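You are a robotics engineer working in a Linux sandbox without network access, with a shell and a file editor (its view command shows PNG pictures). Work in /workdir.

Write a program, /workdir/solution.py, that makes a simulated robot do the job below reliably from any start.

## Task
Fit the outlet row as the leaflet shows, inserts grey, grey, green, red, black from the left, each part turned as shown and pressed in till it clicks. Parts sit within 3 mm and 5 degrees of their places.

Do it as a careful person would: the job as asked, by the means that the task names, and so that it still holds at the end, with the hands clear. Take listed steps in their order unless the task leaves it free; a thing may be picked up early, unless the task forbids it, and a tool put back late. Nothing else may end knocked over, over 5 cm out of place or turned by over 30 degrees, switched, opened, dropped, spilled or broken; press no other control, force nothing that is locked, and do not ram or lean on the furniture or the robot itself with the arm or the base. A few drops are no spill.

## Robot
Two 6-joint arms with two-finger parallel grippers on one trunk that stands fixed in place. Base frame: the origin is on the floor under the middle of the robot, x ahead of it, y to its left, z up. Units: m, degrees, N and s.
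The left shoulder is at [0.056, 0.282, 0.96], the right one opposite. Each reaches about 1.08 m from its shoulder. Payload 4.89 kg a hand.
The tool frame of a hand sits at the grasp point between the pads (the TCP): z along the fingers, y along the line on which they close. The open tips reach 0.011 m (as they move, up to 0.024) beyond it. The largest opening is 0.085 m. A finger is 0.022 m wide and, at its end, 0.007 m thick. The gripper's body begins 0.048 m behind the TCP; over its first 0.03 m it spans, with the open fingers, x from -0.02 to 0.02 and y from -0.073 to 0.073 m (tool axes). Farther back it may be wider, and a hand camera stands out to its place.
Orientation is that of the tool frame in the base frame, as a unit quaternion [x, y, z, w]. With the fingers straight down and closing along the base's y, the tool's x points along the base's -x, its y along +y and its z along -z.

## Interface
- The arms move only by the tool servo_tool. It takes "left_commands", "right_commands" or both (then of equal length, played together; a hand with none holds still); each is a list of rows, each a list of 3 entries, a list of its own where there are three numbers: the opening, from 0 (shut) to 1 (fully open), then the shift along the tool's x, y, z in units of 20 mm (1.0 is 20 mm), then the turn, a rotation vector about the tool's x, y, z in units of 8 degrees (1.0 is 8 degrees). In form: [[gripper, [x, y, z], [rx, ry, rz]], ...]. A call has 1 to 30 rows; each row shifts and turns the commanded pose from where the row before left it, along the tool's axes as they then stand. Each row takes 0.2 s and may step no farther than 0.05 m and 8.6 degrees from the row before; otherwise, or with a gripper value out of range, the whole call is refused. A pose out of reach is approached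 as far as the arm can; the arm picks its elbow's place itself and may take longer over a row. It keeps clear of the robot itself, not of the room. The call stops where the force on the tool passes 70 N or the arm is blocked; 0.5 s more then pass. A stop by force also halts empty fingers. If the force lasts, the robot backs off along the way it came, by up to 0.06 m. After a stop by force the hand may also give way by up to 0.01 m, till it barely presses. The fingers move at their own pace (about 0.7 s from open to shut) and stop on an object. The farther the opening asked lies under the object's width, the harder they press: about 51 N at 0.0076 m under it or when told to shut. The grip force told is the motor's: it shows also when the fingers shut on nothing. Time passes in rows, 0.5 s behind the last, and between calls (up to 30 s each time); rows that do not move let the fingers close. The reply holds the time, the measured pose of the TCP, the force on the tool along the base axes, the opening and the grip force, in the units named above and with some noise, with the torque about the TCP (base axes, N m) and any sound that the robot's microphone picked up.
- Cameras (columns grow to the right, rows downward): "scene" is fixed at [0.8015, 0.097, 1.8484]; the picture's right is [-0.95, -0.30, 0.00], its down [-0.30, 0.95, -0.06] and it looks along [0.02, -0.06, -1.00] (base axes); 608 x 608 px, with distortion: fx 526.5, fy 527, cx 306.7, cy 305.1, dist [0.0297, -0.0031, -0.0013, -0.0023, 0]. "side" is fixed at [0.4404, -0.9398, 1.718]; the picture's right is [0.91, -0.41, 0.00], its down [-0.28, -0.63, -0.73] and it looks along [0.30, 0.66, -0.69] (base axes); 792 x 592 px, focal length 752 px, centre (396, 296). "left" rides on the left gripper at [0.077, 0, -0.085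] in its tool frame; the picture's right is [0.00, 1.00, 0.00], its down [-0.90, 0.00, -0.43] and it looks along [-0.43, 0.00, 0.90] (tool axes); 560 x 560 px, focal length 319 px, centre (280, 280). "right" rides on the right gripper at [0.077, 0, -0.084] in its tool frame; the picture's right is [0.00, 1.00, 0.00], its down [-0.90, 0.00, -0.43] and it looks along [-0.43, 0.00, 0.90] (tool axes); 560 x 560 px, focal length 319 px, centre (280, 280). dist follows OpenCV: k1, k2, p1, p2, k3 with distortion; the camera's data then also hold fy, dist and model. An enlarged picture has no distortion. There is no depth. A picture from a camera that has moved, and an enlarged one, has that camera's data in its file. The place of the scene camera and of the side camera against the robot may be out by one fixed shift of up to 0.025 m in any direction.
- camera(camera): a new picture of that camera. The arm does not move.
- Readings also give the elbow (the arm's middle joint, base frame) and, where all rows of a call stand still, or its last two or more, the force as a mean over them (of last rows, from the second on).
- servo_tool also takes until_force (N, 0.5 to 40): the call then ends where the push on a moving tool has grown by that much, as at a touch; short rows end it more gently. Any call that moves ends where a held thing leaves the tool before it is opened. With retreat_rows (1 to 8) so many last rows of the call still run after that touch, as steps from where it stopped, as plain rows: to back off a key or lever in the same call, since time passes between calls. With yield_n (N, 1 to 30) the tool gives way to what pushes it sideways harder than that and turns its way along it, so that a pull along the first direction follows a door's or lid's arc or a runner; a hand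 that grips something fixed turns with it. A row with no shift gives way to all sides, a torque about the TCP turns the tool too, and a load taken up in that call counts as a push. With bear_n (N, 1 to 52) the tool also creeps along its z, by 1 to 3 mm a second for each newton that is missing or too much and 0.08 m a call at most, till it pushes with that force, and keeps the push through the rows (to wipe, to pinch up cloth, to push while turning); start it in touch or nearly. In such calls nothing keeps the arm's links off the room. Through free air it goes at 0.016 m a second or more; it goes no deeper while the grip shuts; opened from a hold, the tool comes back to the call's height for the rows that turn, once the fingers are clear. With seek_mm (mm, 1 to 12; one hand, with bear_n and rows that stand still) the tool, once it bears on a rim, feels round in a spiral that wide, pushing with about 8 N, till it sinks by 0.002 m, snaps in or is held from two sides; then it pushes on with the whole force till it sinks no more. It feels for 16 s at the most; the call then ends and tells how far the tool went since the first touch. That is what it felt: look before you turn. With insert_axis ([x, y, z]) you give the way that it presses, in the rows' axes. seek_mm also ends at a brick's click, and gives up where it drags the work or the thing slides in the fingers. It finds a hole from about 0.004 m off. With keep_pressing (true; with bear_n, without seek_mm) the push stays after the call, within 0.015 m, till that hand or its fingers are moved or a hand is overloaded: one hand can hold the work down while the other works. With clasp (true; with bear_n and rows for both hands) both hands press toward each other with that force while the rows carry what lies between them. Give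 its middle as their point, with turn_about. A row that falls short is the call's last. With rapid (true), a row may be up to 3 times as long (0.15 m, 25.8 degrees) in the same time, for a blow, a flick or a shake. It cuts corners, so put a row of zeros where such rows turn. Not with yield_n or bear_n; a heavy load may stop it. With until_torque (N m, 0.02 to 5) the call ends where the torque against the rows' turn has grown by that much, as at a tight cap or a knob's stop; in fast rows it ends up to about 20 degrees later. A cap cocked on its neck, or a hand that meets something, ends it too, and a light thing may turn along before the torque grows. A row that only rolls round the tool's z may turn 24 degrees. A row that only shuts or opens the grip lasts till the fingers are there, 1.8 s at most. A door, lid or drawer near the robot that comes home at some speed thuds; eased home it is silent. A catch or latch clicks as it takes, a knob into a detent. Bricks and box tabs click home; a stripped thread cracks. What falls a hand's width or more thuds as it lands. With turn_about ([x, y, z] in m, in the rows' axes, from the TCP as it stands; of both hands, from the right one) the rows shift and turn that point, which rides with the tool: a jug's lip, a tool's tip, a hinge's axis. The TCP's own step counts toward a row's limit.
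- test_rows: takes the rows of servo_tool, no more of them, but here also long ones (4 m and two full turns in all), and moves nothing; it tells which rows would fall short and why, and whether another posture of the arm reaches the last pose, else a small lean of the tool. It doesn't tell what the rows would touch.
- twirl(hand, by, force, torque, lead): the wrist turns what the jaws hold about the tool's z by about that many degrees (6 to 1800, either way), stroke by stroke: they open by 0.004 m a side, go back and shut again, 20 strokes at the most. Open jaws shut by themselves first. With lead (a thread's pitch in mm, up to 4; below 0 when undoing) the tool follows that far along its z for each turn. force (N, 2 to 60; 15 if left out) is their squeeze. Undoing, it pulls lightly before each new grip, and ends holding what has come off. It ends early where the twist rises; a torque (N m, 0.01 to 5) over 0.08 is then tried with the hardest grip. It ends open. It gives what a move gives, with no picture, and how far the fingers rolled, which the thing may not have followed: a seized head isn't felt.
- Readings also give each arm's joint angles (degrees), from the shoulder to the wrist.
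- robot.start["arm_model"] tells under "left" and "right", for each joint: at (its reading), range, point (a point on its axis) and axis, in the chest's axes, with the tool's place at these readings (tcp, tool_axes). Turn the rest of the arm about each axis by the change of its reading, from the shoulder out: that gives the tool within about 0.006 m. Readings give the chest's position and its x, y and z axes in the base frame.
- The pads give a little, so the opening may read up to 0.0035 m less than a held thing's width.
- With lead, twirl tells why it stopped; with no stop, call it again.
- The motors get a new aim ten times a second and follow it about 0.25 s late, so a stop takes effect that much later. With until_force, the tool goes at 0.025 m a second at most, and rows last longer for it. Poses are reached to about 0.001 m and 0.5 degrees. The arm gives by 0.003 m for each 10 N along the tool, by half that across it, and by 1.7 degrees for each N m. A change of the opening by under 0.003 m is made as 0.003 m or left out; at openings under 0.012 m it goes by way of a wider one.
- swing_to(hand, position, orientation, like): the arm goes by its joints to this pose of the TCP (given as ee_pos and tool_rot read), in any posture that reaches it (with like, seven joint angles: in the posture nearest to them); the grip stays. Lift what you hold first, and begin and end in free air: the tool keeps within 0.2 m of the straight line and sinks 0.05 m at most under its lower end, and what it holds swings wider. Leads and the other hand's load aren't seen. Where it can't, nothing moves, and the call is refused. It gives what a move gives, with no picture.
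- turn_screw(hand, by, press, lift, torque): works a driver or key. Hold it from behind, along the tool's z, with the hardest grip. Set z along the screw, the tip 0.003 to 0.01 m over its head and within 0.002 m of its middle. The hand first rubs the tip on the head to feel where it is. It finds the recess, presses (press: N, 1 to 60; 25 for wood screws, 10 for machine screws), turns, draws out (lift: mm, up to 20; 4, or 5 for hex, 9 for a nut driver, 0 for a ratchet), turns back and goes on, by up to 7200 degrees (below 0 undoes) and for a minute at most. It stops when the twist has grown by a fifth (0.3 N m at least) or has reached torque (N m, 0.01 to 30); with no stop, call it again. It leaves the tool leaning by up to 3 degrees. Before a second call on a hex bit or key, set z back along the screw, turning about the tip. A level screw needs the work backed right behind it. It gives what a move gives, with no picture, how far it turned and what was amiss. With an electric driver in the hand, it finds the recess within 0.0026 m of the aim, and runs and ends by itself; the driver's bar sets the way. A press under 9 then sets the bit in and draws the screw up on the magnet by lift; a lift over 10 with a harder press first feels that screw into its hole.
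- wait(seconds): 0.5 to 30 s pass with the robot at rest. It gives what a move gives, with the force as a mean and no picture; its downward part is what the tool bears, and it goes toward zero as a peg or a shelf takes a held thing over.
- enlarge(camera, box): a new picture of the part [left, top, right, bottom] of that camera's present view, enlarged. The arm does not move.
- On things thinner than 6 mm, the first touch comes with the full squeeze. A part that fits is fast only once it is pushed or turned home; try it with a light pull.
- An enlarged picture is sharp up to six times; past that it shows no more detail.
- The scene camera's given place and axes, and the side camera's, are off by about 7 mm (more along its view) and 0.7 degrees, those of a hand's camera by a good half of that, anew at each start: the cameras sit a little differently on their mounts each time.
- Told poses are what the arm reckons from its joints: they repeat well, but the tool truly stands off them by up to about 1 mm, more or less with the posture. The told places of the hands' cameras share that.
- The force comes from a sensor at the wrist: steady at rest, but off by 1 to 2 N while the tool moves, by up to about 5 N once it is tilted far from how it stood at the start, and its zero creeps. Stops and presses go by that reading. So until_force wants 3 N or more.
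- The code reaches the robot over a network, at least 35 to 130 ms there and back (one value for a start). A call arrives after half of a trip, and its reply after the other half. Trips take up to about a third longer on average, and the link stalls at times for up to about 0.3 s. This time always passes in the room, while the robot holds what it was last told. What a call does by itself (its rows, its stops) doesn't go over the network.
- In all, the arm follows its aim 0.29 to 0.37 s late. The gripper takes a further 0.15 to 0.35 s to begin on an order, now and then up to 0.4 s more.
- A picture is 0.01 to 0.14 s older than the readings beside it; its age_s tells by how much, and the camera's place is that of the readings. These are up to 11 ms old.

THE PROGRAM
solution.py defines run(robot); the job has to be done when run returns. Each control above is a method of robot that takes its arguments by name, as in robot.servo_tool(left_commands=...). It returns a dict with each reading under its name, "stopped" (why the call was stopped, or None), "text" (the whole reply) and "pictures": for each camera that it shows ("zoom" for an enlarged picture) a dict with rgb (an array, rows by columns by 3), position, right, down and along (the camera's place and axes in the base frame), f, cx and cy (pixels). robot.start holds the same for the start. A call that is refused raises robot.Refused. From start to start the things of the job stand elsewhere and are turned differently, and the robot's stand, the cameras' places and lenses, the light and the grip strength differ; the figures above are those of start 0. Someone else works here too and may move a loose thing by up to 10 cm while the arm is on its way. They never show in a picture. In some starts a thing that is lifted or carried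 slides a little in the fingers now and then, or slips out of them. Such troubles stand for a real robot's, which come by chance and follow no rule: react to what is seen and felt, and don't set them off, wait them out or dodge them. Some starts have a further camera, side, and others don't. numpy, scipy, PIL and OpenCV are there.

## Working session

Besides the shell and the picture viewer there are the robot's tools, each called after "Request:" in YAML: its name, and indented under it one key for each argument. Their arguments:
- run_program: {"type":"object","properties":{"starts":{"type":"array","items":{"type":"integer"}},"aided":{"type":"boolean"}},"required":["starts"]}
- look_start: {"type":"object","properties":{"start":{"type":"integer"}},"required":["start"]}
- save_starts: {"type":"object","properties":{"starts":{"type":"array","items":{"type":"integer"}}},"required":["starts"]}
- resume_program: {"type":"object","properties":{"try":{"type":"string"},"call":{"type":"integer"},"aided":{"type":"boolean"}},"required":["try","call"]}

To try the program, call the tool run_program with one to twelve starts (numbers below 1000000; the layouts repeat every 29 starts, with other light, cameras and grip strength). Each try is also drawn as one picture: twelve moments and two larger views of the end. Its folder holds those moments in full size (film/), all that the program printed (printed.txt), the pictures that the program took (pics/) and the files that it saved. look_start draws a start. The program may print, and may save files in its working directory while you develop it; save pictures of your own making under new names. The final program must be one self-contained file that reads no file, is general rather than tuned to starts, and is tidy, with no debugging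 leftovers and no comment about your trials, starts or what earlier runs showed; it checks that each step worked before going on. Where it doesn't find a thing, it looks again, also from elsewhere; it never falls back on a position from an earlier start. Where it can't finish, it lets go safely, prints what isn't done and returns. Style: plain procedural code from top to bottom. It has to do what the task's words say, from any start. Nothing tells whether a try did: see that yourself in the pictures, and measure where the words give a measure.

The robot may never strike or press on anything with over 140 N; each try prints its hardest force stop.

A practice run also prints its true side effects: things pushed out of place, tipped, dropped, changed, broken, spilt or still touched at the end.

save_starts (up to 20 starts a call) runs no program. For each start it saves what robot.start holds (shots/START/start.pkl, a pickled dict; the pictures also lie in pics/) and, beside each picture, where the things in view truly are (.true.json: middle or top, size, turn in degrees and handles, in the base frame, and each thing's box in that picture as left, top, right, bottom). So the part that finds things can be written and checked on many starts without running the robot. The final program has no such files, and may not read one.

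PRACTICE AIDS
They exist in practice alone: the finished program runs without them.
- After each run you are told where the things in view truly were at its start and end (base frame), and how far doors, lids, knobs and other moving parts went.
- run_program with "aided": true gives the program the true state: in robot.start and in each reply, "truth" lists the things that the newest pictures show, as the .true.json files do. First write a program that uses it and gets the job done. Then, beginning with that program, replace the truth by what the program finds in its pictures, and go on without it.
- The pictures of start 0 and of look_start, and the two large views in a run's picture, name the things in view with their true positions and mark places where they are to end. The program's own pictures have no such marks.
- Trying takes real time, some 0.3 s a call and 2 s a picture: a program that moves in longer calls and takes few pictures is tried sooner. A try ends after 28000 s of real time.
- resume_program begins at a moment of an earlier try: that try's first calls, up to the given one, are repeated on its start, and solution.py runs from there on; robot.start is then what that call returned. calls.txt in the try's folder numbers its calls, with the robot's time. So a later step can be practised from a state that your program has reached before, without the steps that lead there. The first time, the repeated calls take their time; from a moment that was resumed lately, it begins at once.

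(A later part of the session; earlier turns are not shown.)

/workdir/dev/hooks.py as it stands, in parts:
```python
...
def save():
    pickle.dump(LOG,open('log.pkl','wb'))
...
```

```bash
cd /workdir && cat src/e_handle.py; cat dev/hooks.py; cat dev/e8.py; cat dev/e10.py
```

```text
# ---------------------------------------------------------------- choosing a grip

GRIP_HEIGHT = {"box": 37.0, "insert": 21.7, "jack": 9.7, "frame": 7.4, "cover": 6.8}
SQUEEZE = 3.0
ROOM = 8.0


def grips_for(kind):
    """Ways to hold a part, each with the tool's pose in the part's frame."""
    spots = (35.5, -35.5) if kind == "frame" else (0,)
    for lean, quarter, x in itertools.product((0, 10, -10, 15, -15, 20, -20, 25, -25, 30, -30), (0, 90, 180, 270), spots):
        if kind == "frame" and quarter % 180 == 0:
            continue
        width = 14.8 if kind == "frame" else SIZE[kind][0 if quarter % 180 else 1]
        pose = shift(x, 0, GRIP_HEIGHT[kind]) @ turn(z=quarter) @ turn(y=-lean) @ DOWN @ shift(z=-tip(width))
        yield {"pose": pose, "width": width, "lean": lean}


def clearance(hand, pose, jaws, part):
    """The least gap between the hand, coming straight down to the pose, and anything but the part."""
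    points = placed(pose, hand_points(jaws))
    panel = cell["panel"][hand]
    blocks = [(other["pose"], SIZE[other["kind"]]) for other in cell["loose"] + cell["fitted"] if other is not part]
    blocks += [(panel @ shift(x), (width, 110, PANEL_TOP)) for x, width in WEBS]
    blocks += [(panel @ shift(y=y), (410, 23, PANEL_TOP)) for y in (-43.5, 43.5)]
    gaps = []
    for origin, (width, depth, height) in blocks:
        beyond = np.abs(placed(inv(origin), points)) - (width / 2, depth / 2, 0)
        beyond[:, 2] = points[:, 2] - origin[2, 3] - height
        gaps.append((norm(np.maximum(beyond, 0), axis=1) + np.minimum(beyond.max(1), 0)).min())
    return min(gaps)


WEBS = [(-189.5, 31), (189.5, 31)] + [(x + 35.5, 7) for x in SLOT_X[:-1]]


def carry_height(hand):
    return cell["panel"][hand][2, 3] + PANEL_TOP + 38


def lifted(hand, pose, grip):
    """The tool pose that holds the part above the given pose of it, high enough to clear everything."""
    return shift(z=max(carry_height(hand) - pose[2, 3], 30)) @ pose @ grip["pose"]


def plan(part, goal, most_lean):
    """The best hand and grip for taking the part to the goal, which is given in the panel's frame."""
    options = []
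    for hand, grip, quarter in itertools.product(SIDE, list(grips_for(part["kind"])), (0, 90, 180, 270)):
        if abs(grip["lean"]) > most_lean or quarter and part["kind"] != "box":
            continue
        start, end = part["pose"] @ turn(z=quarter), cell["panel"][hand] @ goal
        yaws = [abs(heading(pose @ grip["pose"] @ DOWN)) for pose in (start, end)]
        if max(yaws) < 140:
            cost = abs(grip["lean"]) + 0.06 * sum(yaws) - 0.01 * SIDE[hand] * (start[1, 3] + end[1, 3])
            options.append((cost, hand, grip, start, end))
    for _, hand, grip, start, end in sorted(options, key=lambda option: option[0]):
        if (clearance(hand, start @ grip["pose"], grip["width"] + ROOM, part) > 2
                and reachable(hand, lifted(hand, start, grip), lifted(hand, end, grip), start @ grip["pose"], end @ grip["pose"])):
            return hand, grip, start
    return None


# ---------------------------------------------------------------- picking and placing

def call_up(hand):
    """Clear the bench of the other hand."""
    other = OTHER[hand]
    if apart(tool(other), park_pose(other)) > 20:
        travel(other, park_pose(other))


def travel(hand, goal, jaws=None):
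    """Go to the goal by way of a height at which the fingers clear everything."""
    floor = carry_height(hand) + 25
    stations = [shift(z=max(0, floor - pose[2, 3])) @ pose for pose in (tool(hand), goal)]
    go(hand, *stations, goal, jaws=jaws)


def pick(hand, part, grip, pose):
    """Take the part and lift it. Gives its pose in the tool's frame."""
    kind, jaws = part["kind"], grip["width"] + ROOM
    call_up(hand)
    travel(hand, shift(z=68 - GRIP_HEIGHT[kind]) @ pose @ grip["pose"], jaws=max(jaws, 45))
    seen = inspect(hand, kind, pose, [part["colour"]])
    if not seen:
        cell["loose"] = [other for other in cell["loose"] if other is not part]
        raise Trouble(f"the {kind} is not where it was")
    pose = min((seen["pose"] @ turn(z=quarter) for quarter in (0, 90, 180, 270)), key=lambda p: norm(offset(p, pose)[1]))
    goal = pose @ grip["pose"]
    cell["jaws"][hand] = jaws
    line_up(hand, shift(z=56 - GRIP_HEIGHT[kind]) @ goal, 0.8)
    if sink(hand, tool(hand)[2, 3] - goal[2, 3], 6, 3):
        raise Trouble(f"the fingers met something on the way to the {kind}")
    set_jaws(hand, grip["width"] - SQUEEZE - 1.5)
    note("gripped", round(opening(hand), 1), cell["reply"][hand + "_gripper_force"], vec(tool(hand)[:3, 3] - goal[:3, 3]))
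    held = inv(tool(hand)) @ pose
    held[1, 3] = inv(grip["pose"])[1, 3]
    held[:3, :3] = turn(*offset(inv(grip["pose"]), held)[1] * 0)[:3, :3] @ inv(grip["pose"])[:3, :3]
    cell["loose"] = [other for other in cell["loose"] if other is not part]
    go(hand, shift(z=lifted(hand, pose, grip)[2, 3] - goal[2, 3]) @ tool(hand), step=25)
    return held


def see_held(hand, part, held):
    guess = tool(hand) @ held
    view = look_closely(hand, corners_of({**part, "pose": guess}))
    pose = fit(view, edges_of(part), guess, LYING, 2.5)
    free = fit(view, edges_of(part), guess, FREE, 2.5)
    note("held", vec(np.r_[offset(guess, pose)][[0, 1, 5]], 2), round(support(view, edges_of(part), pose), 2),
         "free", vec(np.r_[offset(guess, free)]), round(support(view, edges_of(part), free), 2))
    return inv(tool(hand)) @ pose


def set_down(hand, part, grip, held, goal):
    pose = cell["panel"][hand] @ goal
    go(hand, lifted(hand, pose, grip))
    go(hand, shift(z=48) @ pose @ inv(held))
    sink(hand, 52, 5, 3)
    note("set down", vec((tool(hand) @ held)[:3, 3] - pose[:3, 3]))
    part["pose"] = pose
    cell["loose"].append(part)
    set_jaws(hand, grip["width"] + ROOM)
    rise(hand, 60)


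def relay(part, goal):
    """Move the part to a free spot from which it can be taken to the goal with an upright hand."""
    panel = cell["panel"]["left"]
    others = [other for other in cell["loose"] if other is not part]
    options = []
    for x, y in itertools.product(range(-330, 331, 15), (-110, -125, -140)):
        spot = shift(x, y, 0)
        corners = placed(panel @ spot, OUTLINE[part["kind"]][:, :3] * (1, 1, 0))
        gap = min([gap_to(other, corners).min() for other in others] + [40])
        if gap > 15:
            options.append((abs(x) * 0.1 - gap + abs(y + 125) * 0.1, spot))
    for _, spot in sorted(options, key=lambda option: option[0])[:10]:
        way = plan(part, spot, 30)
        if way:
            hand, grip, pose = way
            note("relay", hand, grip["lean"], vec(spot[:3, 3]))
            set_down(hand, part, grip, pick(hand, part, grip, pose), spot)
            return
    raise Trouble(f"the {part['kind']} cannot be reached")


# ---------------------------------------------------------------- fitting

SEAT = {"box": 9.8, "insert": 27.9, "jack": 58.2, "frame": 55.6, "cover": 58.2}
ENTRY = {"box": 42.0, "insert": 26.2, "jack": 6.2, "frame": 14.0, "cover": 10.0}
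MOST_LEAN = {"box": 25, "insert": 20, "jack": 10, "frame": 30, "cover": 10}
PRESS = {"box": (57, 44), "insert": (0, 36.6), "jack": (0, 16.2), "frame": (64, 12.4), "cover": (0, 13.3)}


def receiver(kind, goal):
    """The edges that show where a part goes, in the panel's frame."""
    x = goal[0, 3]
    slot = min(SLOT_X, key=lambda slot: abs(slot - x))
    if kind == "box":
        taken = [part["goal"][0, 3] for part in cell["fitted"]]
        return np.vstack([BOARD] + [moved(OPENING, slot) for slot in SLOT_X if slot not in taken])
    if kind == "insert":
        return moved(OUTLINE["box"], slot, SEAT["box"])
    if kind == "jack":
        return moved(edges_of({"kind": "insert", "colour": "black"}), slot, SEAT["insert"])
    if kind == "frame":
        return np.vstack([moved(edges_of({"kind": "insert", "colour": colour}), slot, SEAT["insert"]) for colour, slot in zip(ROW, SLOT_X)])
    return moved(OUTLINE["frame"], 0, SEAT["frame"])


def see_goal(hand, part, held, goal):
    kind = part["kind"]
    nominal = cell["panel"][hand] @ goal
    width = {"box": 90, "insert": 42, "jack": 42, "frame": 180, "cover": 45}[kind]
    view = look_closely(hand, placed(nominal, block((-width, width), (-50, 50), (ENTRY[kind],))))
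    if kind == "frame":
        for y in (-34.8, 34.8):
            hide(view, placed(tool(hand) @ held, block((-184, 184), (y - 7, y + 7), (0, 12.4))))
        for x in (-177.5, -106.5, -35.5, 35.5, 106.5, 177.5):
            hide(view, placed(tool(hand) @ held, block((x - 7.5, x + 7.5), (-41, 41), (0, 12.4))))
    else:
        hide(view, corners_of({**part, "pose": tool(hand) @ held}))
    edges = receiver(kind, goal) - np.r_[goal[:3, 3], 0, 0, 0, 0]
    edges = edges[in_sight(view, placed(nominal, edges[:, :3]))]
    pose = fit(view, edges, nominal, LYING, 2.5)
    level = fit(view, edges, nominal, LEVEL, 2.5)
    note("goal", vec(np.r_[offset(nominal, pose)][[0, 1, 5]], 2), round(support(view, edges, pose), 2), "level", vec(offset(nominal, level)[0], 2), round(support(view, edges, level), 2))
    return pose


def put_in(hand, part, grip, held, goal):
    kind = part["kind"]
    go(hand, shift(z=max(ENTRY[kind] + 28, carry_height(hand) - (cell["panel"][hand] @ goal)[2, 3])) @ cell["panel"][hand] @ goal @ grip["pose"])
    held = see_held(hand, part, held)
    end = see_goal(hand, part, held, goal)
    aim = shift(*(end[:3, 3] - (end @ grip["pose"] @ held)[:3, 3])) @ end @ grip["pose"]
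    line_up(hand, shift(z=ENTRY[kind] + 4) @ aim)
    look_closely(hand, corners_of({**part, "pose": tool(hand) @ held}))
    sink(hand, ENTRY[kind] + 6, 5)
    note(cell["reply"]["text"][-300:].replace("\n", "|") if kind == "jack" else "")
    left = tool(hand)[2, 3] - aim[2, 3]
    note("left over", round(left, 1), "of", ENTRY[kind])
    if left > ENTRY[kind] - 2:
        servo(hand, [tool(hand)] * 3, bear_n=10, seek_mm=3, insert_axis=(-tool(hand)[2, :3]).tolist())
        left = tool(hand)[2, 3] - aim[2, 3]
        note("left over", round(left, 1), "of", ENTRY[kind], vec(tool(hand)[:3, 3] - aim[:3, 3]))
        if left > ENTRY[kind] - 2:
            raise Trouble("does not go in")
    set_jaws(hand, grip["width"] + 5)
    rise(hand, 25)
    look_closely(hand, corners_of({**part, "pose": end}))
    return end


def press(hand, part, goal, end):
    kind = part["kind"]
    jaws, height = PRESS[kind]
    for lean, hand in itertools.product((0, 10, 20), (hand, OTHER[hand])):
        top = cell["panel"][hand] @ goal @ shift(z=height) @ turn(z=90) @ turn(y=-lean) @ DOWN @ shift(z=-tip(jaws))
        if reachable(hand, top, shift(z=50) @ top):
            break
    call_up(hand)
    clicks = cell["clicks"]
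    if apart(tool(hand), top) > 60:
        travel(hand, shift(z=30) @ top, jaws=jaws)
    else:
        go(hand, shift(z=max(22, tool(hand)[2, 3] - top[2, 3])) @ top, jaws=jaws)
    line_up(hand, shift(z=14) @ top, 0.8)
    sink(hand, 26, 4, 2)
    heights = [tool(hand)[2, 3] - top[2, 3]]
    for force in (15, 25, 35, 45, 52):
        if cell["clicks"] > clicks:
            break
        servo(hand, [tool(hand)] * 4, bear_n=force)
        heights.append(tool(hand)[2, 3] - top[2, 3])
    rise(hand, 6)
    sink(hand, 12, 4, 1)
    note("press", hand, lean, vec(heights), "after", round(tool(hand)[2, 3] - top[2, 3], 1), "click" if cell["clicks"] > clicks else "NO CLICK")
    rise(hand, 35)
    look_closely(hand, corners_of({**part, "pose": end}))
    return cell["clicks"] > clicks


def fit_part(kind, colour, x):
    goal = shift(x, 0, SEAT[kind])
    for _ in range(2):
        parts = [part for part in cell["loose"] if (part["kind"], part["colour"]) == (kind, colour)]
        part = min(parts, key=lambda part: apart(part["pose"], cell["panel"]["left"] @ goal))
        way = plan(part, goal, MOST_LEAN[kind])
        if way:
            break
        relay(part, goal)
    hand, grip, pose = way
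    note("direct", hand, grip["lean"], fmt(pose @ grip["pose"] @ DOWN))
    held = pick(hand, part, grip, pose)
    end = put_in(hand, part, grip, held, goal)
    if not press(hand, part, goal, end):
        note("no click")
    cell["fitted"].append({**part, "pose": end, "goal": goal})


def steps():
    return ([("box", None, SLOT_X[i]) for i in (2, 1, 3, 0, 4)]
            + [("insert", colour, x) for colour, x in zip(ROW, SLOT_X)]
            + [("jack", None, SLOT_X[4] + x) for x in POCKET_X]
            + [("frame", None, 0.0)]
            + [("cover", colour, x) for colour, x in zip(ROW, SLOT_X)])

# ======== development hooks
import pickle, copy
DBG=open('dbg.txt','w')
def dbg(*a):
    print(*a,file=DBG,flush=True)
LOG=[]; TAG=['']
_view_of=view_of
def view_of(picture,hand):
    LOG.append(dict(tag=TAG[0],cam=hand,pic=picture,read={k:v for k,v in cell['reply'].items() if k not in('pictures','truth')},mount=cell['mount'][hand].copy()))
    return _view_of(picture,hand)
_servo=servo
VERB=[True]
def servo(hand,poses,**o):
    try:
        return _servo(hand,poses,**o)
    finally:
        r=cell['reply'];m,ro=offset(poses[-1],tool(hand));A=poses[-1][:3,:3]
        extra=[l[:260] for l in r['text'].split('\n') if not l.startswith(('left_','right_','chest','time_s','left joints','right joints'))]
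        extra=[('TOUCH' if 'as was asked' in l and 'heard' not in l else l) for l in extra]
        if ('snap' in r['text'] or 'heard' in r['text']) and not any('heard' in e for e in extra): dbg('RAW',[l for l in r['text'].split('\n') if 'snap' in l or 'heard' in l])
        if VERB[0] or [e for e in extra if e!='TOUCH']: dbg(f"   {CALLS[0]} {r['time_s']:.0f}s {hand[0]}",vec(tool(hand)[:3,3]),*(('e',vec(A@m),vec(A@ro)) if not o else ()),'F',vec(r[hand+'_ft_force']),'w',round(opening(hand),1),round(r[hand+'_gripper_force']),*(o.items() if o else ()),*extra)
def vec(v,n=1): return '['+' '.join(f'{a:.{n}f}' for a in v)+']'
def save():
    pickle.dump(LOG,open('log.pkl','wb'))
def fmt(p): return f"{vec(p[:3,3])} yaw {heading(p):.1f}"+(f" tilt {vec(np.degrees(p[:2,2]))}" if p[2,2]<.99999 else '')

def note(*a): dbg(' ',*a)
def true_of(part,things=None):
    T=things or TRUTH[0]
    c=[t for t in T if part['kind'] in t['name']]
    if not c: return ''
    t=min(c,key=lambda t:np.hypot(t['centre'][0]*1000-part['pose'][0,3],t['centre'][1]*1000-part['pose'][1,3]))
    return f"{t['name']} d {np.round(part['pose'][:2,3]-np.multiply(t['centre'][:2],1000),1)} dyaw {(heading(part['pose'])-t['yaw']+180)%360-180:.1f}"
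TRUTH=[[]]
import base64,zlib
CALLS=[0]
class Counting:
    def __init__(s,r): s._r=r; s.start=r.start; s.Refused=r.Refused
    def __getattr__(s,n):
        f=getattr(s._r,n)
        def g(*a,**k):
            x=f(*a,**k); CALLS[0]+=1
            if x.get('truth'):
                t=x['truth']; TRUTH[0]=t['things'] if isinstance(t,dict) else t
            return x
        return g
def snap(name=''):
    d={k:v for k,v in cell.items() if k not in('robot','reply','start')}
    st=dict(cell['start']); st['pictures']={h:{**st['pictures'][h],'rgb':np.zeros((560,1,1),np.uint8)} for h in SIDE}; st.pop('truth',None)
    d['start']=st; d['reply']={k:v for k,v in cell['reply'].items() if k not in('pictures','truth')}
    pickle.dump(d,open(f'snap{CALLS[0]}.pkl','wb')); dbg('SNAP',CALLS[0],name)
def restore(robot):
    cell.clear(); cell.update(pickle.loads(zlib.decompress(base64.b64decode(STATE[1])))); cell['robot']=robot; CALLS[0]=STATE[0]
def show_truth(name,near=None):
    for t in TRUTH[0]:
        if name in t['name'] and (near is None or np.hypot(t['centre'][0]*1000-near[0,3],t['centre'][1]*1000-near[1,3])<40): dbg('  TRUE',t['name'],t['centre'],t['yaw'],t['tilt'],t['foot_top_z'])
def run(robot):
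    robot=Counting(robot); VERB[0]=False
    try:
        if STATE: restore(robot)
        else:
            begin(robot)
            cell['to do']=steps()
            for h in SIDE: go(h,park_pose(h))
            for h in SIDE:
                TAG[0]='cal'; measure_panel(h); dbg(h,'panel',fmt(cell['panel'][h]))
                TAG[0]='survey'; survey(h,[(760,60,1000),(760,300,980),(880,330,980)])
                go(h,park_pose(h))
        while cell['to do']:
            step=cell['to do'][0]; snap(str(step)); TAG[0]=str(step[:2])
            fit_part(*step); show_truth(step[0],cell['fitted'][-1]['pose'])
            cell['to do'].pop(0)
    except Trouble as t:
        dbg('TROUBLE',t)
    finally:
        save()
def one(part,x,stop):
    goal=shift(x,0,SEAT['jack'])
    hand,grip,pose=plan(part,goal,10); h=hand
    held=pick(hand,part,grip,pose)
    go(hand, shift(z=34) @ cell["panel"][hand] @ goal @ grip["pose"])
    held = see_held(hand, part, held)
    end = see_goal(hand, part, held, goal)
    aim = shift(*(end[:3, 3] - (end @ grip["pose"] @ held)[:3, 3])) @ end @ grip["pose"]
    line_up(hand, shift(z=9) @ aim); VERB[0]=True
    sink(h,tool(h)[2,3]-aim[2,3]-stop,5,1); dbg('left',tool(h)[2,3]-aim[2,3])
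    if tool(h)[2,3]-aim[2,3]>5.2: servo(h,[tool(h)]*3,bear_n=8,seek_mm=3); dbg('left',tool(h)[2,3]-aim[2,3])
    VERB[0]=False
    set_jaws(h,22); rise(h,20); look_closely(h,corners_of(dict(kind='jack',pose=end))); show_truth('jack',end)
    press(hand,part,goal,end); show_truth('jack',end)
    cell["fitted"].append({**part, "pose": end, "goal": goal})
def run(robot):
    robot=Counting(robot); VERB[0]=False
    restore(robot)
    try:
        j0,j1=sorted([p for p in cell['loose'] if p['kind']=='jack'],key=lambda p:p['pose'][0,3])
        for p,x,stop in PLAN(j0,j1): one(p,x,stop)
    finally: save()
PLAN=lambda j0,j1:[(j0,131.5,3),(j1,152.5,3)]
```

```bash
cd /workdir && ls runs; ls runs/016*; grep -n -A22 "SNAP 401" runs/016*/dbg.txt | cut -c1-260; cat dev/last.py dev/showlog.py dev/off.py
```

```text
003_start2
004_start2
005_start3
006_start3
007_start1
007_start10
007_start23
007_start3
007_start5
007_start6
008_start1
008_start10
008_start3
009_start1
010_start1
011_start1
012_start1
013_start1
014_start1
015_start1
016_start1
017_start1
018_start1
019_start1
020_start1
021_start1
calls.txt
dbg.txt
film
film.png
log.pkl
pics
printed.txt
snap342.pkl
snap371.pkl
snap401.pkl
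snap429.pkl
snap460.pkl
snap491.pkl
snap526.pkl
snap550.pkl
solution.py
32:SNAP 401 ('frame', None, 0.0)
33-  direct right 15 [933.7 -44.7 770.5] yaw 1.8 tilt [-14.8 -0.4]
34-  inspect right frame None [939.1 -8.8 739.6] yaw -88.2 [0.92] []
35-  line 0 [-0.5 -0.4 0.2] [-0.0 0.2 -0.2]
36-  gripped 14.4 20.2 [0.9 -0.5 -0.8]
37-  held [-0.84 -0.94 -0.28] 0.76 free [-0.7 -1.4 0.3 -0.4 0.2 -0.1] 0.74
38-  goal [-0.35 -0.65 0.13] 0.6 level [-0.35 -0.88 0.35] 0.61
39-  line 1 [-0.0 -0.2 -0.2] [0.1 -0.4 -0.1]
40-  
41-  left over 3.7 of 14.0
42-  line 0 [0.1 -0.1 0.7] [0.1 0.2 0.2]
43-   424 600s r [820.9 -0.1 825.3] F [-8.5 -3.0 40.8] w 68.8 18 ('bear_n', 45) heard: snap
44-   425 602s r [821.0 -0.1 827.2] e [0.1 -0.0 -4.1] [0.6 -0.0 0.1] F [-0.7 0.0 4.9] w 63.7 1 stopped in row 2 (right hand): the held thing left the tool; the commanded pose is now the measured one
45-   426 603s r [820.9 0.0 829.1] e [-0.1 0.1 -2.2] [-0.0 -0.1 -0.0] F [0.1 0.0 0.5] w 63.2 0 heard: pop
46-  press right 0 [2.0 1.5 1.7 1.6 -0.7] after 2.0 click
47-  TRUE five-way frame [0.82, 0.0, 0.804] -90.0 0 [0.797, 0.81]
48-SNAP 429 ('cover', 'grey', -142.0)
49-  direct right 10 [818.5 -251.1 766.5] yaw 75.8 tilt [-2.4 -9.6]
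50-  inspect right cover grey [820.2 -248.0 739.5] yaw -14.3 [1.   0.92] [1.38]
51-  line 0 [0.1 -0.4 0.3] [0.2 -0.0 0.0]
52-  gripped 54.7 21.1 [0.2 -0.3 -0.9]
53-  held [0.40 -0.41 -0.33] 0.9 free [0.4 0.2 -0.5 0.4 0.2 -0.1] 0.9
54-  goal [0.35 -0.55 0.03] 0.81 level [0.27 -0.97 0.76] 0.93
import sys,pickle,numpy as np
from PIL import Image,ImageDraw
# last.py run cols W first [last]
L=pickle.load(open(sys.argv[1]+'/log.pkl','rb'))
cols=int(sys.argv[2]);W=int(sys.argv[3]);a=int(sys.argv[4]);b=int(sys.argv[5]) if len(sys.argv)>5 else None
idx=list(range(len(L)))[a:b]
im=Image.new('RGB',(W*cols,W*((len(idx)+cols-1)//cols)))
for k,i in enumerate(idx):
    a=Image.fromarray(L[i]['pic']['rgb']).resize((W,W),Image.LANCZOS); ImageDraw.Draw(a).text((3,3),f"{i} {L[i]['tag']} {L[i]['read']['time_s']}",fill=(255,255,0))
    im.paste(a,((k%cols)*W,(k//cols)*W))
im.save('/tmp/m.png')
import sys,pickle,numpy as np
from PIL import Image,ImageDraw
L=pickle.load(open(sys.argv[1]+'/log.pkl','rb'))
cols=int(sys.argv[2]);W=int(sys.argv[3])
idx=[int(a) for a in sys.argv[4:]]
if not idx: print([(i,l['tag']) for i,l in enumerate(L)]); sys.exit()
im=Image.new('RGB',(W*cols,W*((len(idx)+cols-1)//cols)))
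for k,i in enumerate(idx):
    a=Image.fromarray(L[i]['pic']['rgb']).resize((W,W),Image.LANCZOS); ImageDraw.Draw(a).text((3,3),f"{i} {L[i]['tag']}",fill=(255,255,0))
    im.paste(a,((k%cols)*W,(k//cols)*W))
im.save('/tmp/m.png')
import pickle,sys,glob,json,time,os
os.chdir('/workdir')
def note(*a): pass
for f in sorted(glob.glob('src/[a-z]_*.py')): exec(compile(open(f).read(),f,'exec'))
class Fake: pass
def load(run):
    L=pickle.load(open(run+'/log.pkl','rb'))
    r=Fake(); n=int(run.split('start')[-1].split('_')[0].rstrip('/')); r.start=pickle.load(open(f'shots/{n if n<40 else n%29}/start.pkl','rb')); begin(r)
    return L
def truth(run):
    n=int(run.split('start')[-1].split('_')[0].rstrip('/'))%29
    return json.load(open(f'shots/{n}/pics/000_scene.true.json'))['things']
def V(l,own=False):
    cell['reply']=l['read']
    if own: cell['mount'][l['cam']]=l['mount']
    v=view_of(l['pic'],l['cam']); v['rgb']=l['pic']['rgb']; return v
def fmt(p): return f"{np.round(p[:3,3],2)} yaw {heading(p):.2f} tilt {np.round(np.degrees(p[:2,2]),2)}"
def overlay(v,items=(),mask=True):
    im=v['rgb'][...,::-1].copy()
    if mask:
        cs,_=cv2.findContours(v['hidden'],cv2.RETR_LIST,cv2.CHAIN_APPROX_SIMPLE); cv2.drawContours(im,cs,-1,(255,0,255),1)
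    for e,p in items:
        for u in project(v,placed(p,e[:,:3]))[0]: cv2.circle(im,tuple(int(round(a*16)) for a in np.clip(u,-999,2000)),16,(0,255,0),-1,cv2.LINE_AA,4)
    return im
def sheet(ims,cols=3,W=560):
    ims=[cv2.resize(i,(W,W),interpolation=cv2.INTER_AREA) for i in ims]
    while len(ims)%cols: ims.append(ims[0]*0)
    cv2.imwrite('/tmp/m.png',np.vstack([np.hstack(ims[i:i+cols]) for i in range(0,len(ims),cols)]))
def flat(v,pose,z,half=45,res=0.125):
    """Picture resampled on the plane at height z of the part's frame; rows are +y downward, columns +x."""
    s=np.arange(-half,half+1e-6,res);X,Y=np.meshgrid(s,s)
    im=sample(np.ascontiguousarray(v['rgb']),project(v,placed(pose,np.dstack([X,Y,np.full_like(X,z)])))[0])
    return im[...,::-1].copy()
def profile(v,pose,z,axis,lo,hi,off,w=3):
    s=np.arange(lo,hi,0.02);o=np.linspace(off-w,off+w,9);S,O=np.meshgrid(s,o)
    P=np.dstack([S,O,np.full_like(S,z)] if axis==0 else [O,S,np.full_like(S,z)])
    pr=sample(v['image'],project(v,placed(pose,P))[0]).mean(0)
    pr=cv2.GaussianBlur(pr,(1,0),sigmaX=0.1,sigmaY=4)
    d=np.gradient(pr,axis=0)*50;m=norm(d,axis=1)
    return [(round(float(s[i]),2),int(m[i]*np.sign(d[i].sum()))) for i in range(1,len(s)-1) if m[i]>m[i-1] and m[i]>=m[i+1] and m[i]>12]
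```

View /workdir/start0/pics/000_scene.png

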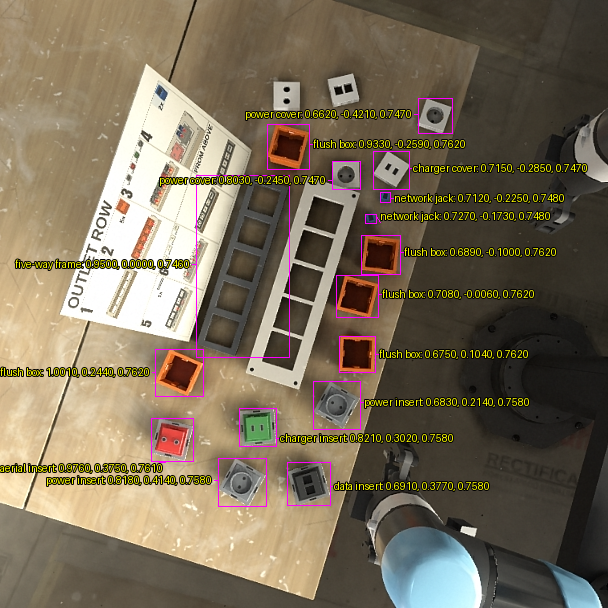

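```bash
cd /workdir && ls; ls runs/003_start2 runs/003_start2/pics | head -60; python dev/showlog.py runs/016_start1 3 500
```

```text
build.sh
dev
mont.py
pics
runs
shots
solution.py
src
start0
runs/003_start2:
calls.txt
film
film.png
pics
printed.txt
solution.py

runs/003_start2/pics:
000_left.json
000_left.png
000_right.json
000_right.png
000_scene.json
000_scene.png
000_side.json
000_side.png
001_zoom.json
001_zoom.png
002_zoom.json
002_zoom.png
003_zoom.json
003_zoom.png
004_zoom.json
004_zoom.png
005_zoom.json
005_zoom.png
006_zoom.json
006_zoom.png
007_zoom.json
007_zoom.png
008_zoom.json
008_zoom.png
009_zoom.json
009_zoom.png
[(0, "('jack', None)"), (1, "('jack', None)"), (2, "('jack', None)"), (3, "('jack', None)"), (4, "('jack', None)"), (5, "('jack', None)"), (6, "('jack', None)"), (7, "('jack', None)"), (8, "('jack', None)"), (9, "('jack', None)"), (10, "('jack', None)"), (11, "('jack', None)"), (12, "('frame', None)"), (13, "('frame', None)"), (14, "('frame', None)"), (15, "('frame', None)"), (16, "('frame', None)"), (17, "('frame', None)"), (18, "('cover', 'grey')"), (19, "('cover', 'grey')"), (20, "('cover', 'grey')"), (21, "('cover', 'grey')"), (22, "('cover', 'grey')"), (23, "('cover', 'grey')"), (24, "('cover', 'grey')"), (25, "('cover', 'grey')"), (26, "('cover', 'grey')"), (27, "('cover', 'grey')"), (28, "('cover', 'grey')"), (29, "('cover', 'grey')"), (30, "('cover', 'green')"), (31, "('cover', 'green')"), (32, "('cover', 'green')"), (33, "('cover', 'green')"), (34, "('cover', 'green')"), (35, "('cover', 'green')"), (36, "('cover', 'red')"), (37, "('cover', 'red')"), (38, "('cover', 'red')"), (39, "('cover', 'red')"), (40, "('cover', 'red')"), (41, "('cover', 'red')"), (42, "('cover', 'black')"), (43, "('cover', 'black')"), (44, "('cover', 'black')"),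 (45, "('cover', 'black')"), (46, "('cover', 'black')"), (47, "('cover', 'black')")]
```

```bash
cd /workdir && python - <<'P'
from PIL import Image
ims=[Image.open(f'runs/003_start2/pics/00{i}_zoom.png').convert('RGB').resize((600,600)) for i in range(1,10)]
m=Image.new('RGB',(1800,1800))
for k,i in enumerate(ims): m.paste(i,((k%3)*600,(k//3)*600))
m.save('/tmp/m.png')
P
```

```text
(no output)
```

View /tmp/m.png

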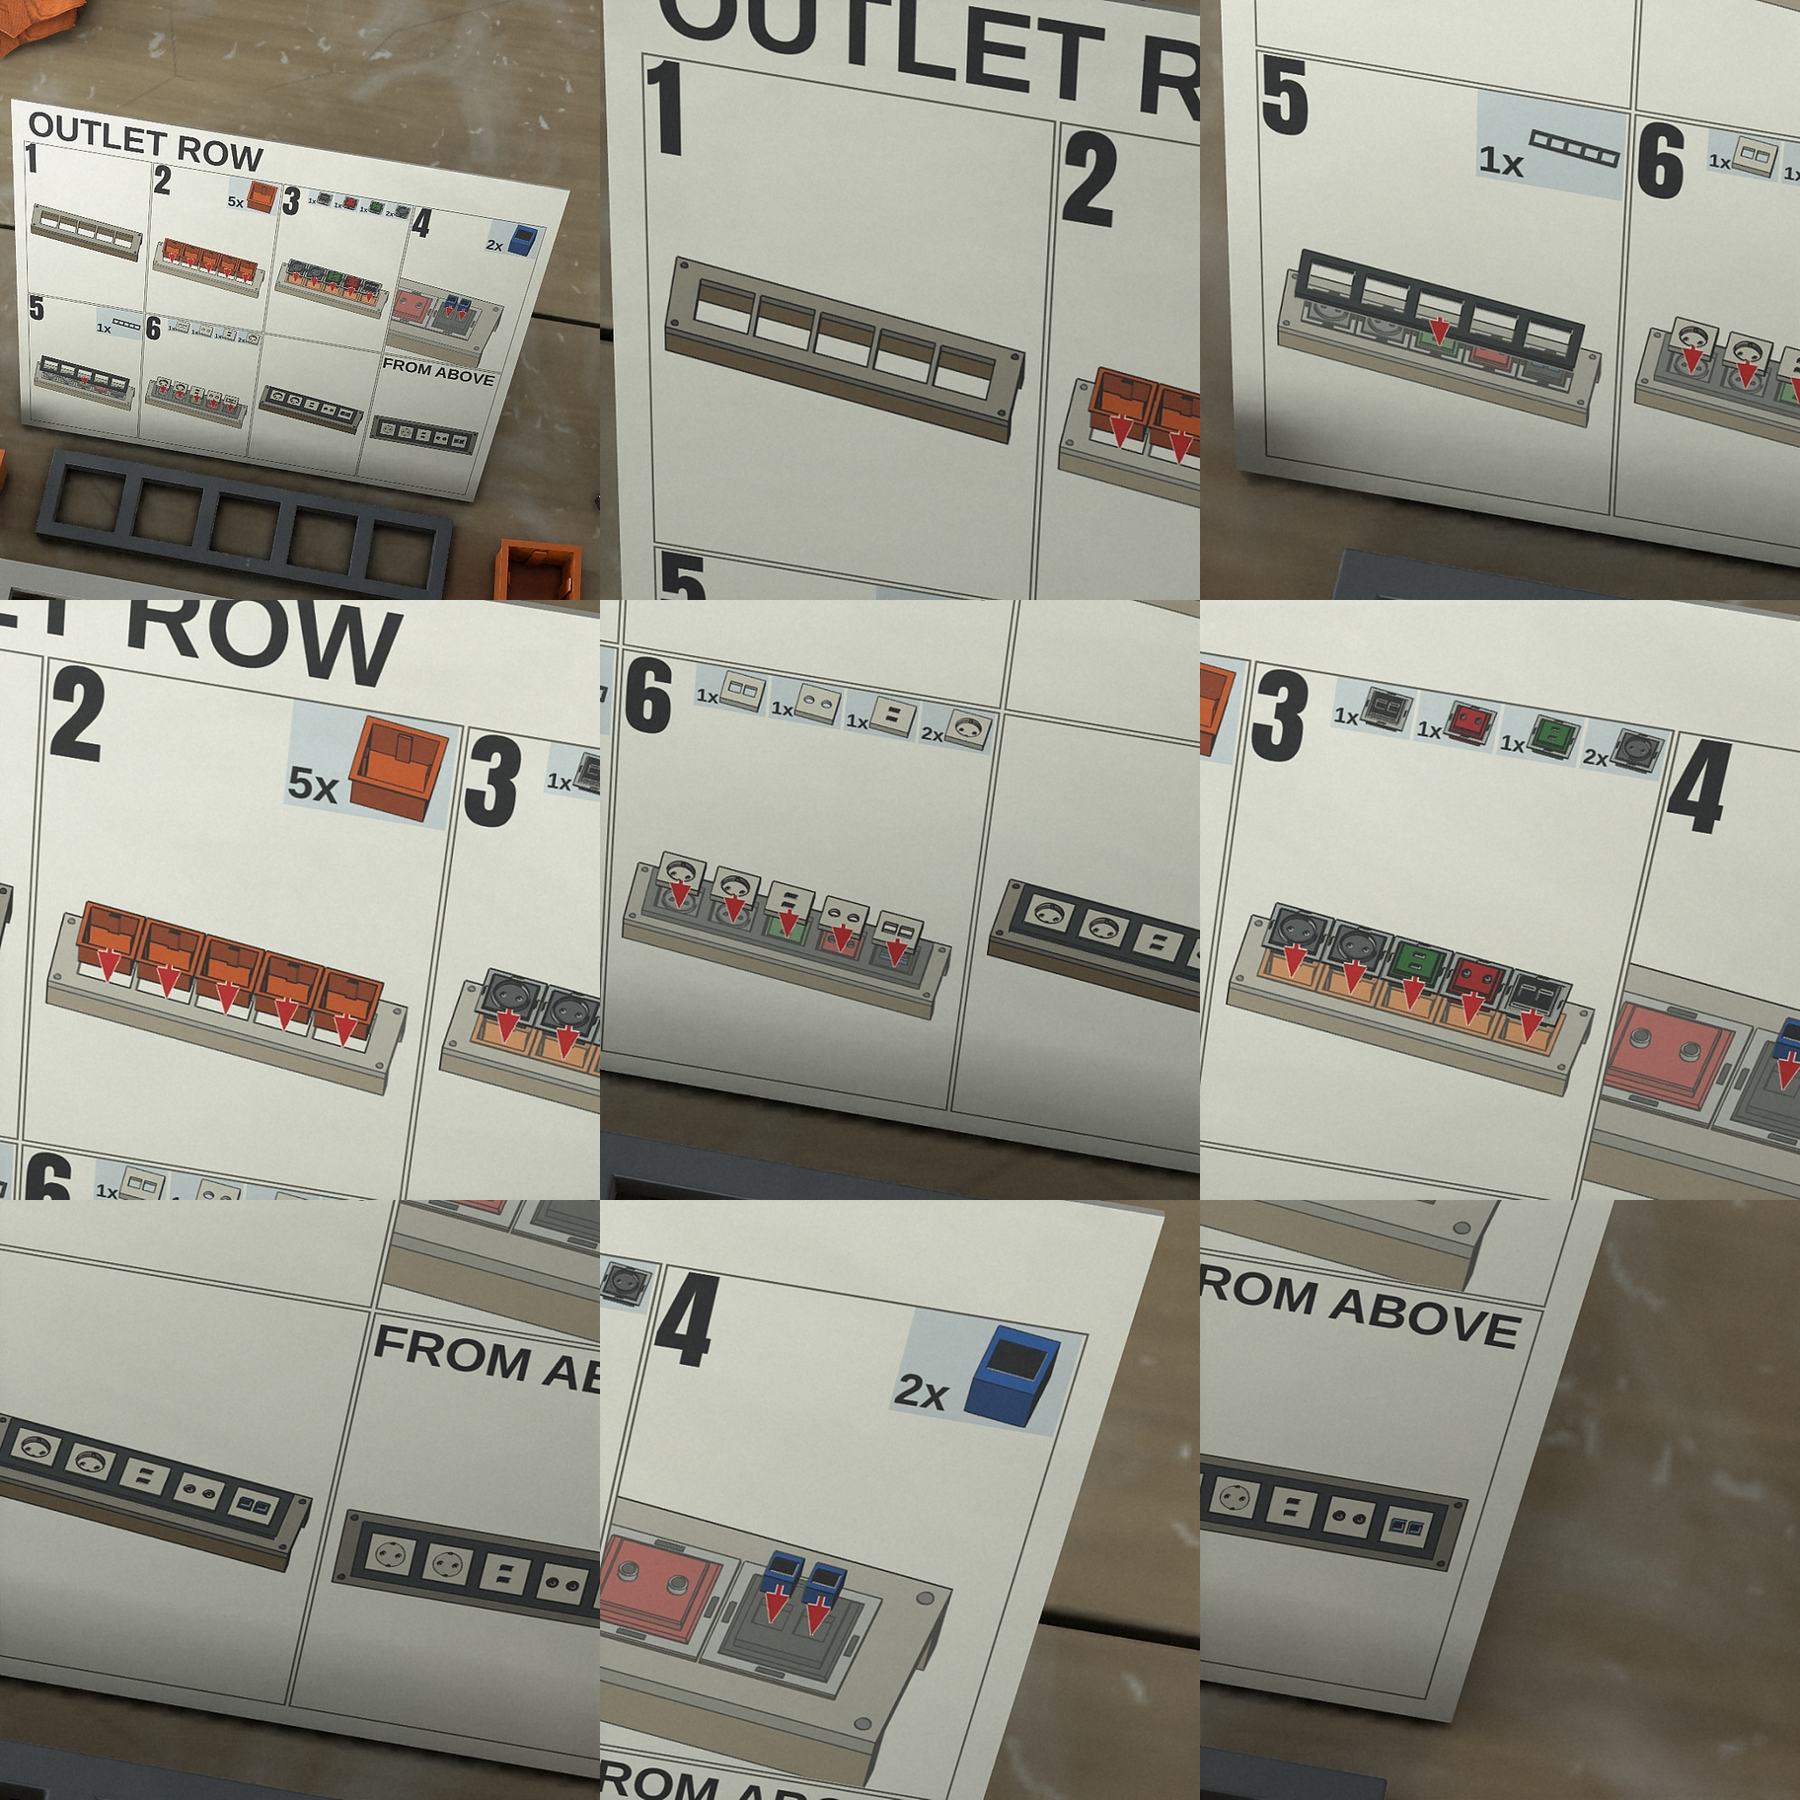

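```bash
cd /workdir && python dev/showlog.py runs/016_start1 2 800 11 14 16 17; grep -n -E "insert|SNAP" runs/014_start1/dbg.txt | cut -c1-200 | tail -22; sed -n '/SNAP 207/,$p' runs/014_start1/dbg.txt | grep -E "goal|held|line|left over|press" | cut -c1-200
```

```text
1:SNAP 63 ('box', None, 0.0)
15:SNAP 92 ('box', None, -71.0)
28:SNAP 122 ('box', None, 71.0)
42:SNAP 150 ('box', None, -142.0)
56:SNAP 179 ('box', None, 142.0)
70:SNAP 207 ('insert', 'grey', -142.0)
72:  inspect left insert grey [723.4 256.2 740.4] yaw -27.8 [0.85 1.  ] [0.85]
82:  TRUE power insert [0.82, 0.142, 0.786] -91.0 0 [0.768, 0.805]
83:SNAP 234 ('insert', 'grey', -71.0)
85:  inspect left insert grey [863.6 371.6 740.2] yaw -98.5 [0.74 1.  ] [0.74]
95:  TRUE power insert [0.82, 0.071, 0.786] -91.0 0 [0.768, 0.805]
96:SNAP 260 ('insert', 'green', 0.0)
98:  inspect left insert green [825.6 280.8 740.4] yaw -94.3 [0.96 1.  ] [0.96]
108:  TRUE charger insert [0.82, 0.0, 0.786] -92.0 0 [0.768, 0.805]
109:SNAP 288 ('insert', 'red', 71.0)
111:  inspect left insert red [966.3 401.5 740.2] yaw 26.5 [0.95 1.  ] [0.95]
121:  TRUE aerial insert [0.82, -0.071, 0.789] -90.0 0 [0.768, 0.81]
122:SNAP 315 ('insert', 'black', 142.0)
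124:  inspect left insert black [707.9 422.6 740.1] yaw -87.1 [0.81 1.  ] [0.81]
134:  TRUE data insert [0.82, -0.142, 0.786] -90.0 0 [0.768, 0.805]
135:SNAP 342 ('jack', None, 131.5)
  line 0 [0.5 -0.4 0.2] [0.3 0.0 -0.0]
  held [-0.79 -0.07 -0.35] 0.68 free [-0.8 -0.1 -0.3 -0.6 0.1 -0.5] 0.74
  goal [0.27 -0.23 -1.01] 0.83 level [0.43 0.07 -0.94] 0.83
  line 0 [-0.0 0.2 -0.1] [-0.1 0.0 0.1]
  left over 4.4 of 26.2
  line 0 [0.2 -0.6 0.4] [0.1 -0.3 0.0]
  press left 0 [-5.0 -5.5 -6.8] after -6.3 click
  line 0 [-0.7 -0.1 -0.3] [-0.0 -0.0 -0.2]
  held [-0.50 -0.28 -0.06] 0.73 free [-0.5 -0.7 0.3 -0.6 -0.1 -0.0] 0.72
  goal [0.05 -0.30 0.00] 0.9 level [0.03 -0.33 0.11] 0.9
  line 0 [0.2 -0.3 -0.2] [-0.5 0.1 -0.1]
  left over 5.0 of 26.2
  line 0 [0.3 -0.0 0.0] [-0.1 0.3 -0.2]
  press left 0 [-4.8 -5.2 -6.4] after -6.0 click
  line 1 [0.5 -0.2 -0.9] [-0.2 0.1 -0.0]
  held [-0.59 0.06 -0.18] 0.77 free [-0.5 -0.1 0.1 -0.3 -0.3 -0.2] 0.77
  goal [0.36 0.44 -1.16] 0.9 level [0.37 0.50 -0.19] 0.9
  line 0 [0.1 0.3 0.3] [0.1 0.1 -0.3]
  left over 6.2 of 26.2
  line 0 [0.0 -0.0 -0.2] [-0.2 -0.2 0.1]
  press left 0 [1.6 1.4 1.2 0.1] after 0.3 click
  line 0 [0.2 -0.3 0.3] [0.1 -0.3 -0.1]
  held [-0.85 0.11 -0.21] 0.74 free [-0.9 -0.8 0.7 -0.7 -0.0 -0.3] 0.75
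  goal [-0.34 0.62 0.12] 1.0 level [-0.28 0.56 0.08] 1.0
  line 0 [0.0 -0.0 0.6] [-0.0 -0.1 0.3]
  left over 5.9 of 26.2
  line 0 [-0.7 -0.0 -0.3] [-0.1 -0.1 0.1]
  press left 0 [1.5 1.3 1.1 0.1] after 0.3 click
  line 0 [0.3 -0.2 -0.1] [0.0 -0.2 0.1]
  held [-0.74 0.50 0.15] 0.65 free [-0.7 0.6 0.5 0.5 -0.0 0.1] 0.7
  goal [-0.20 0.91 -0.03] 1.0 level [-0.28 0.78 0.32] 1.0
  line 0 [0.2 -0.1 0.9] [-0.0 -0.3 0.1]
  left over 7.2 of 26.2
  line 0 [0.3 0.1 0.5] [-0.1 -0.1 0.1]
  press right 0 [1.8 1.6 0.6] after 0.8 click
  line 1 [0.4 -0.4 -0.1] [0.1 -0.1 -0.1]
  held [0.22 0.26 -0.11] 1.0 free [0.2 0.4 -0.0 0.3 -0.0 -0.1] 1.0
  goal [0.08 0.16 -0.10] 0.81 level [0.11 -0.09 0.65] 0.77
  line 1 [0.2 0.3 0.4] [-0.1 0.1 0.0]
  left over 10.6 of 16.2
  line 0 [-0.2 0.2 -0.8] [-0.1 0.1 -0.5]
  press right 0 [10.5 10.3 10.2 10.1 10.1 10.0] after 10.4 NO CLICK
```

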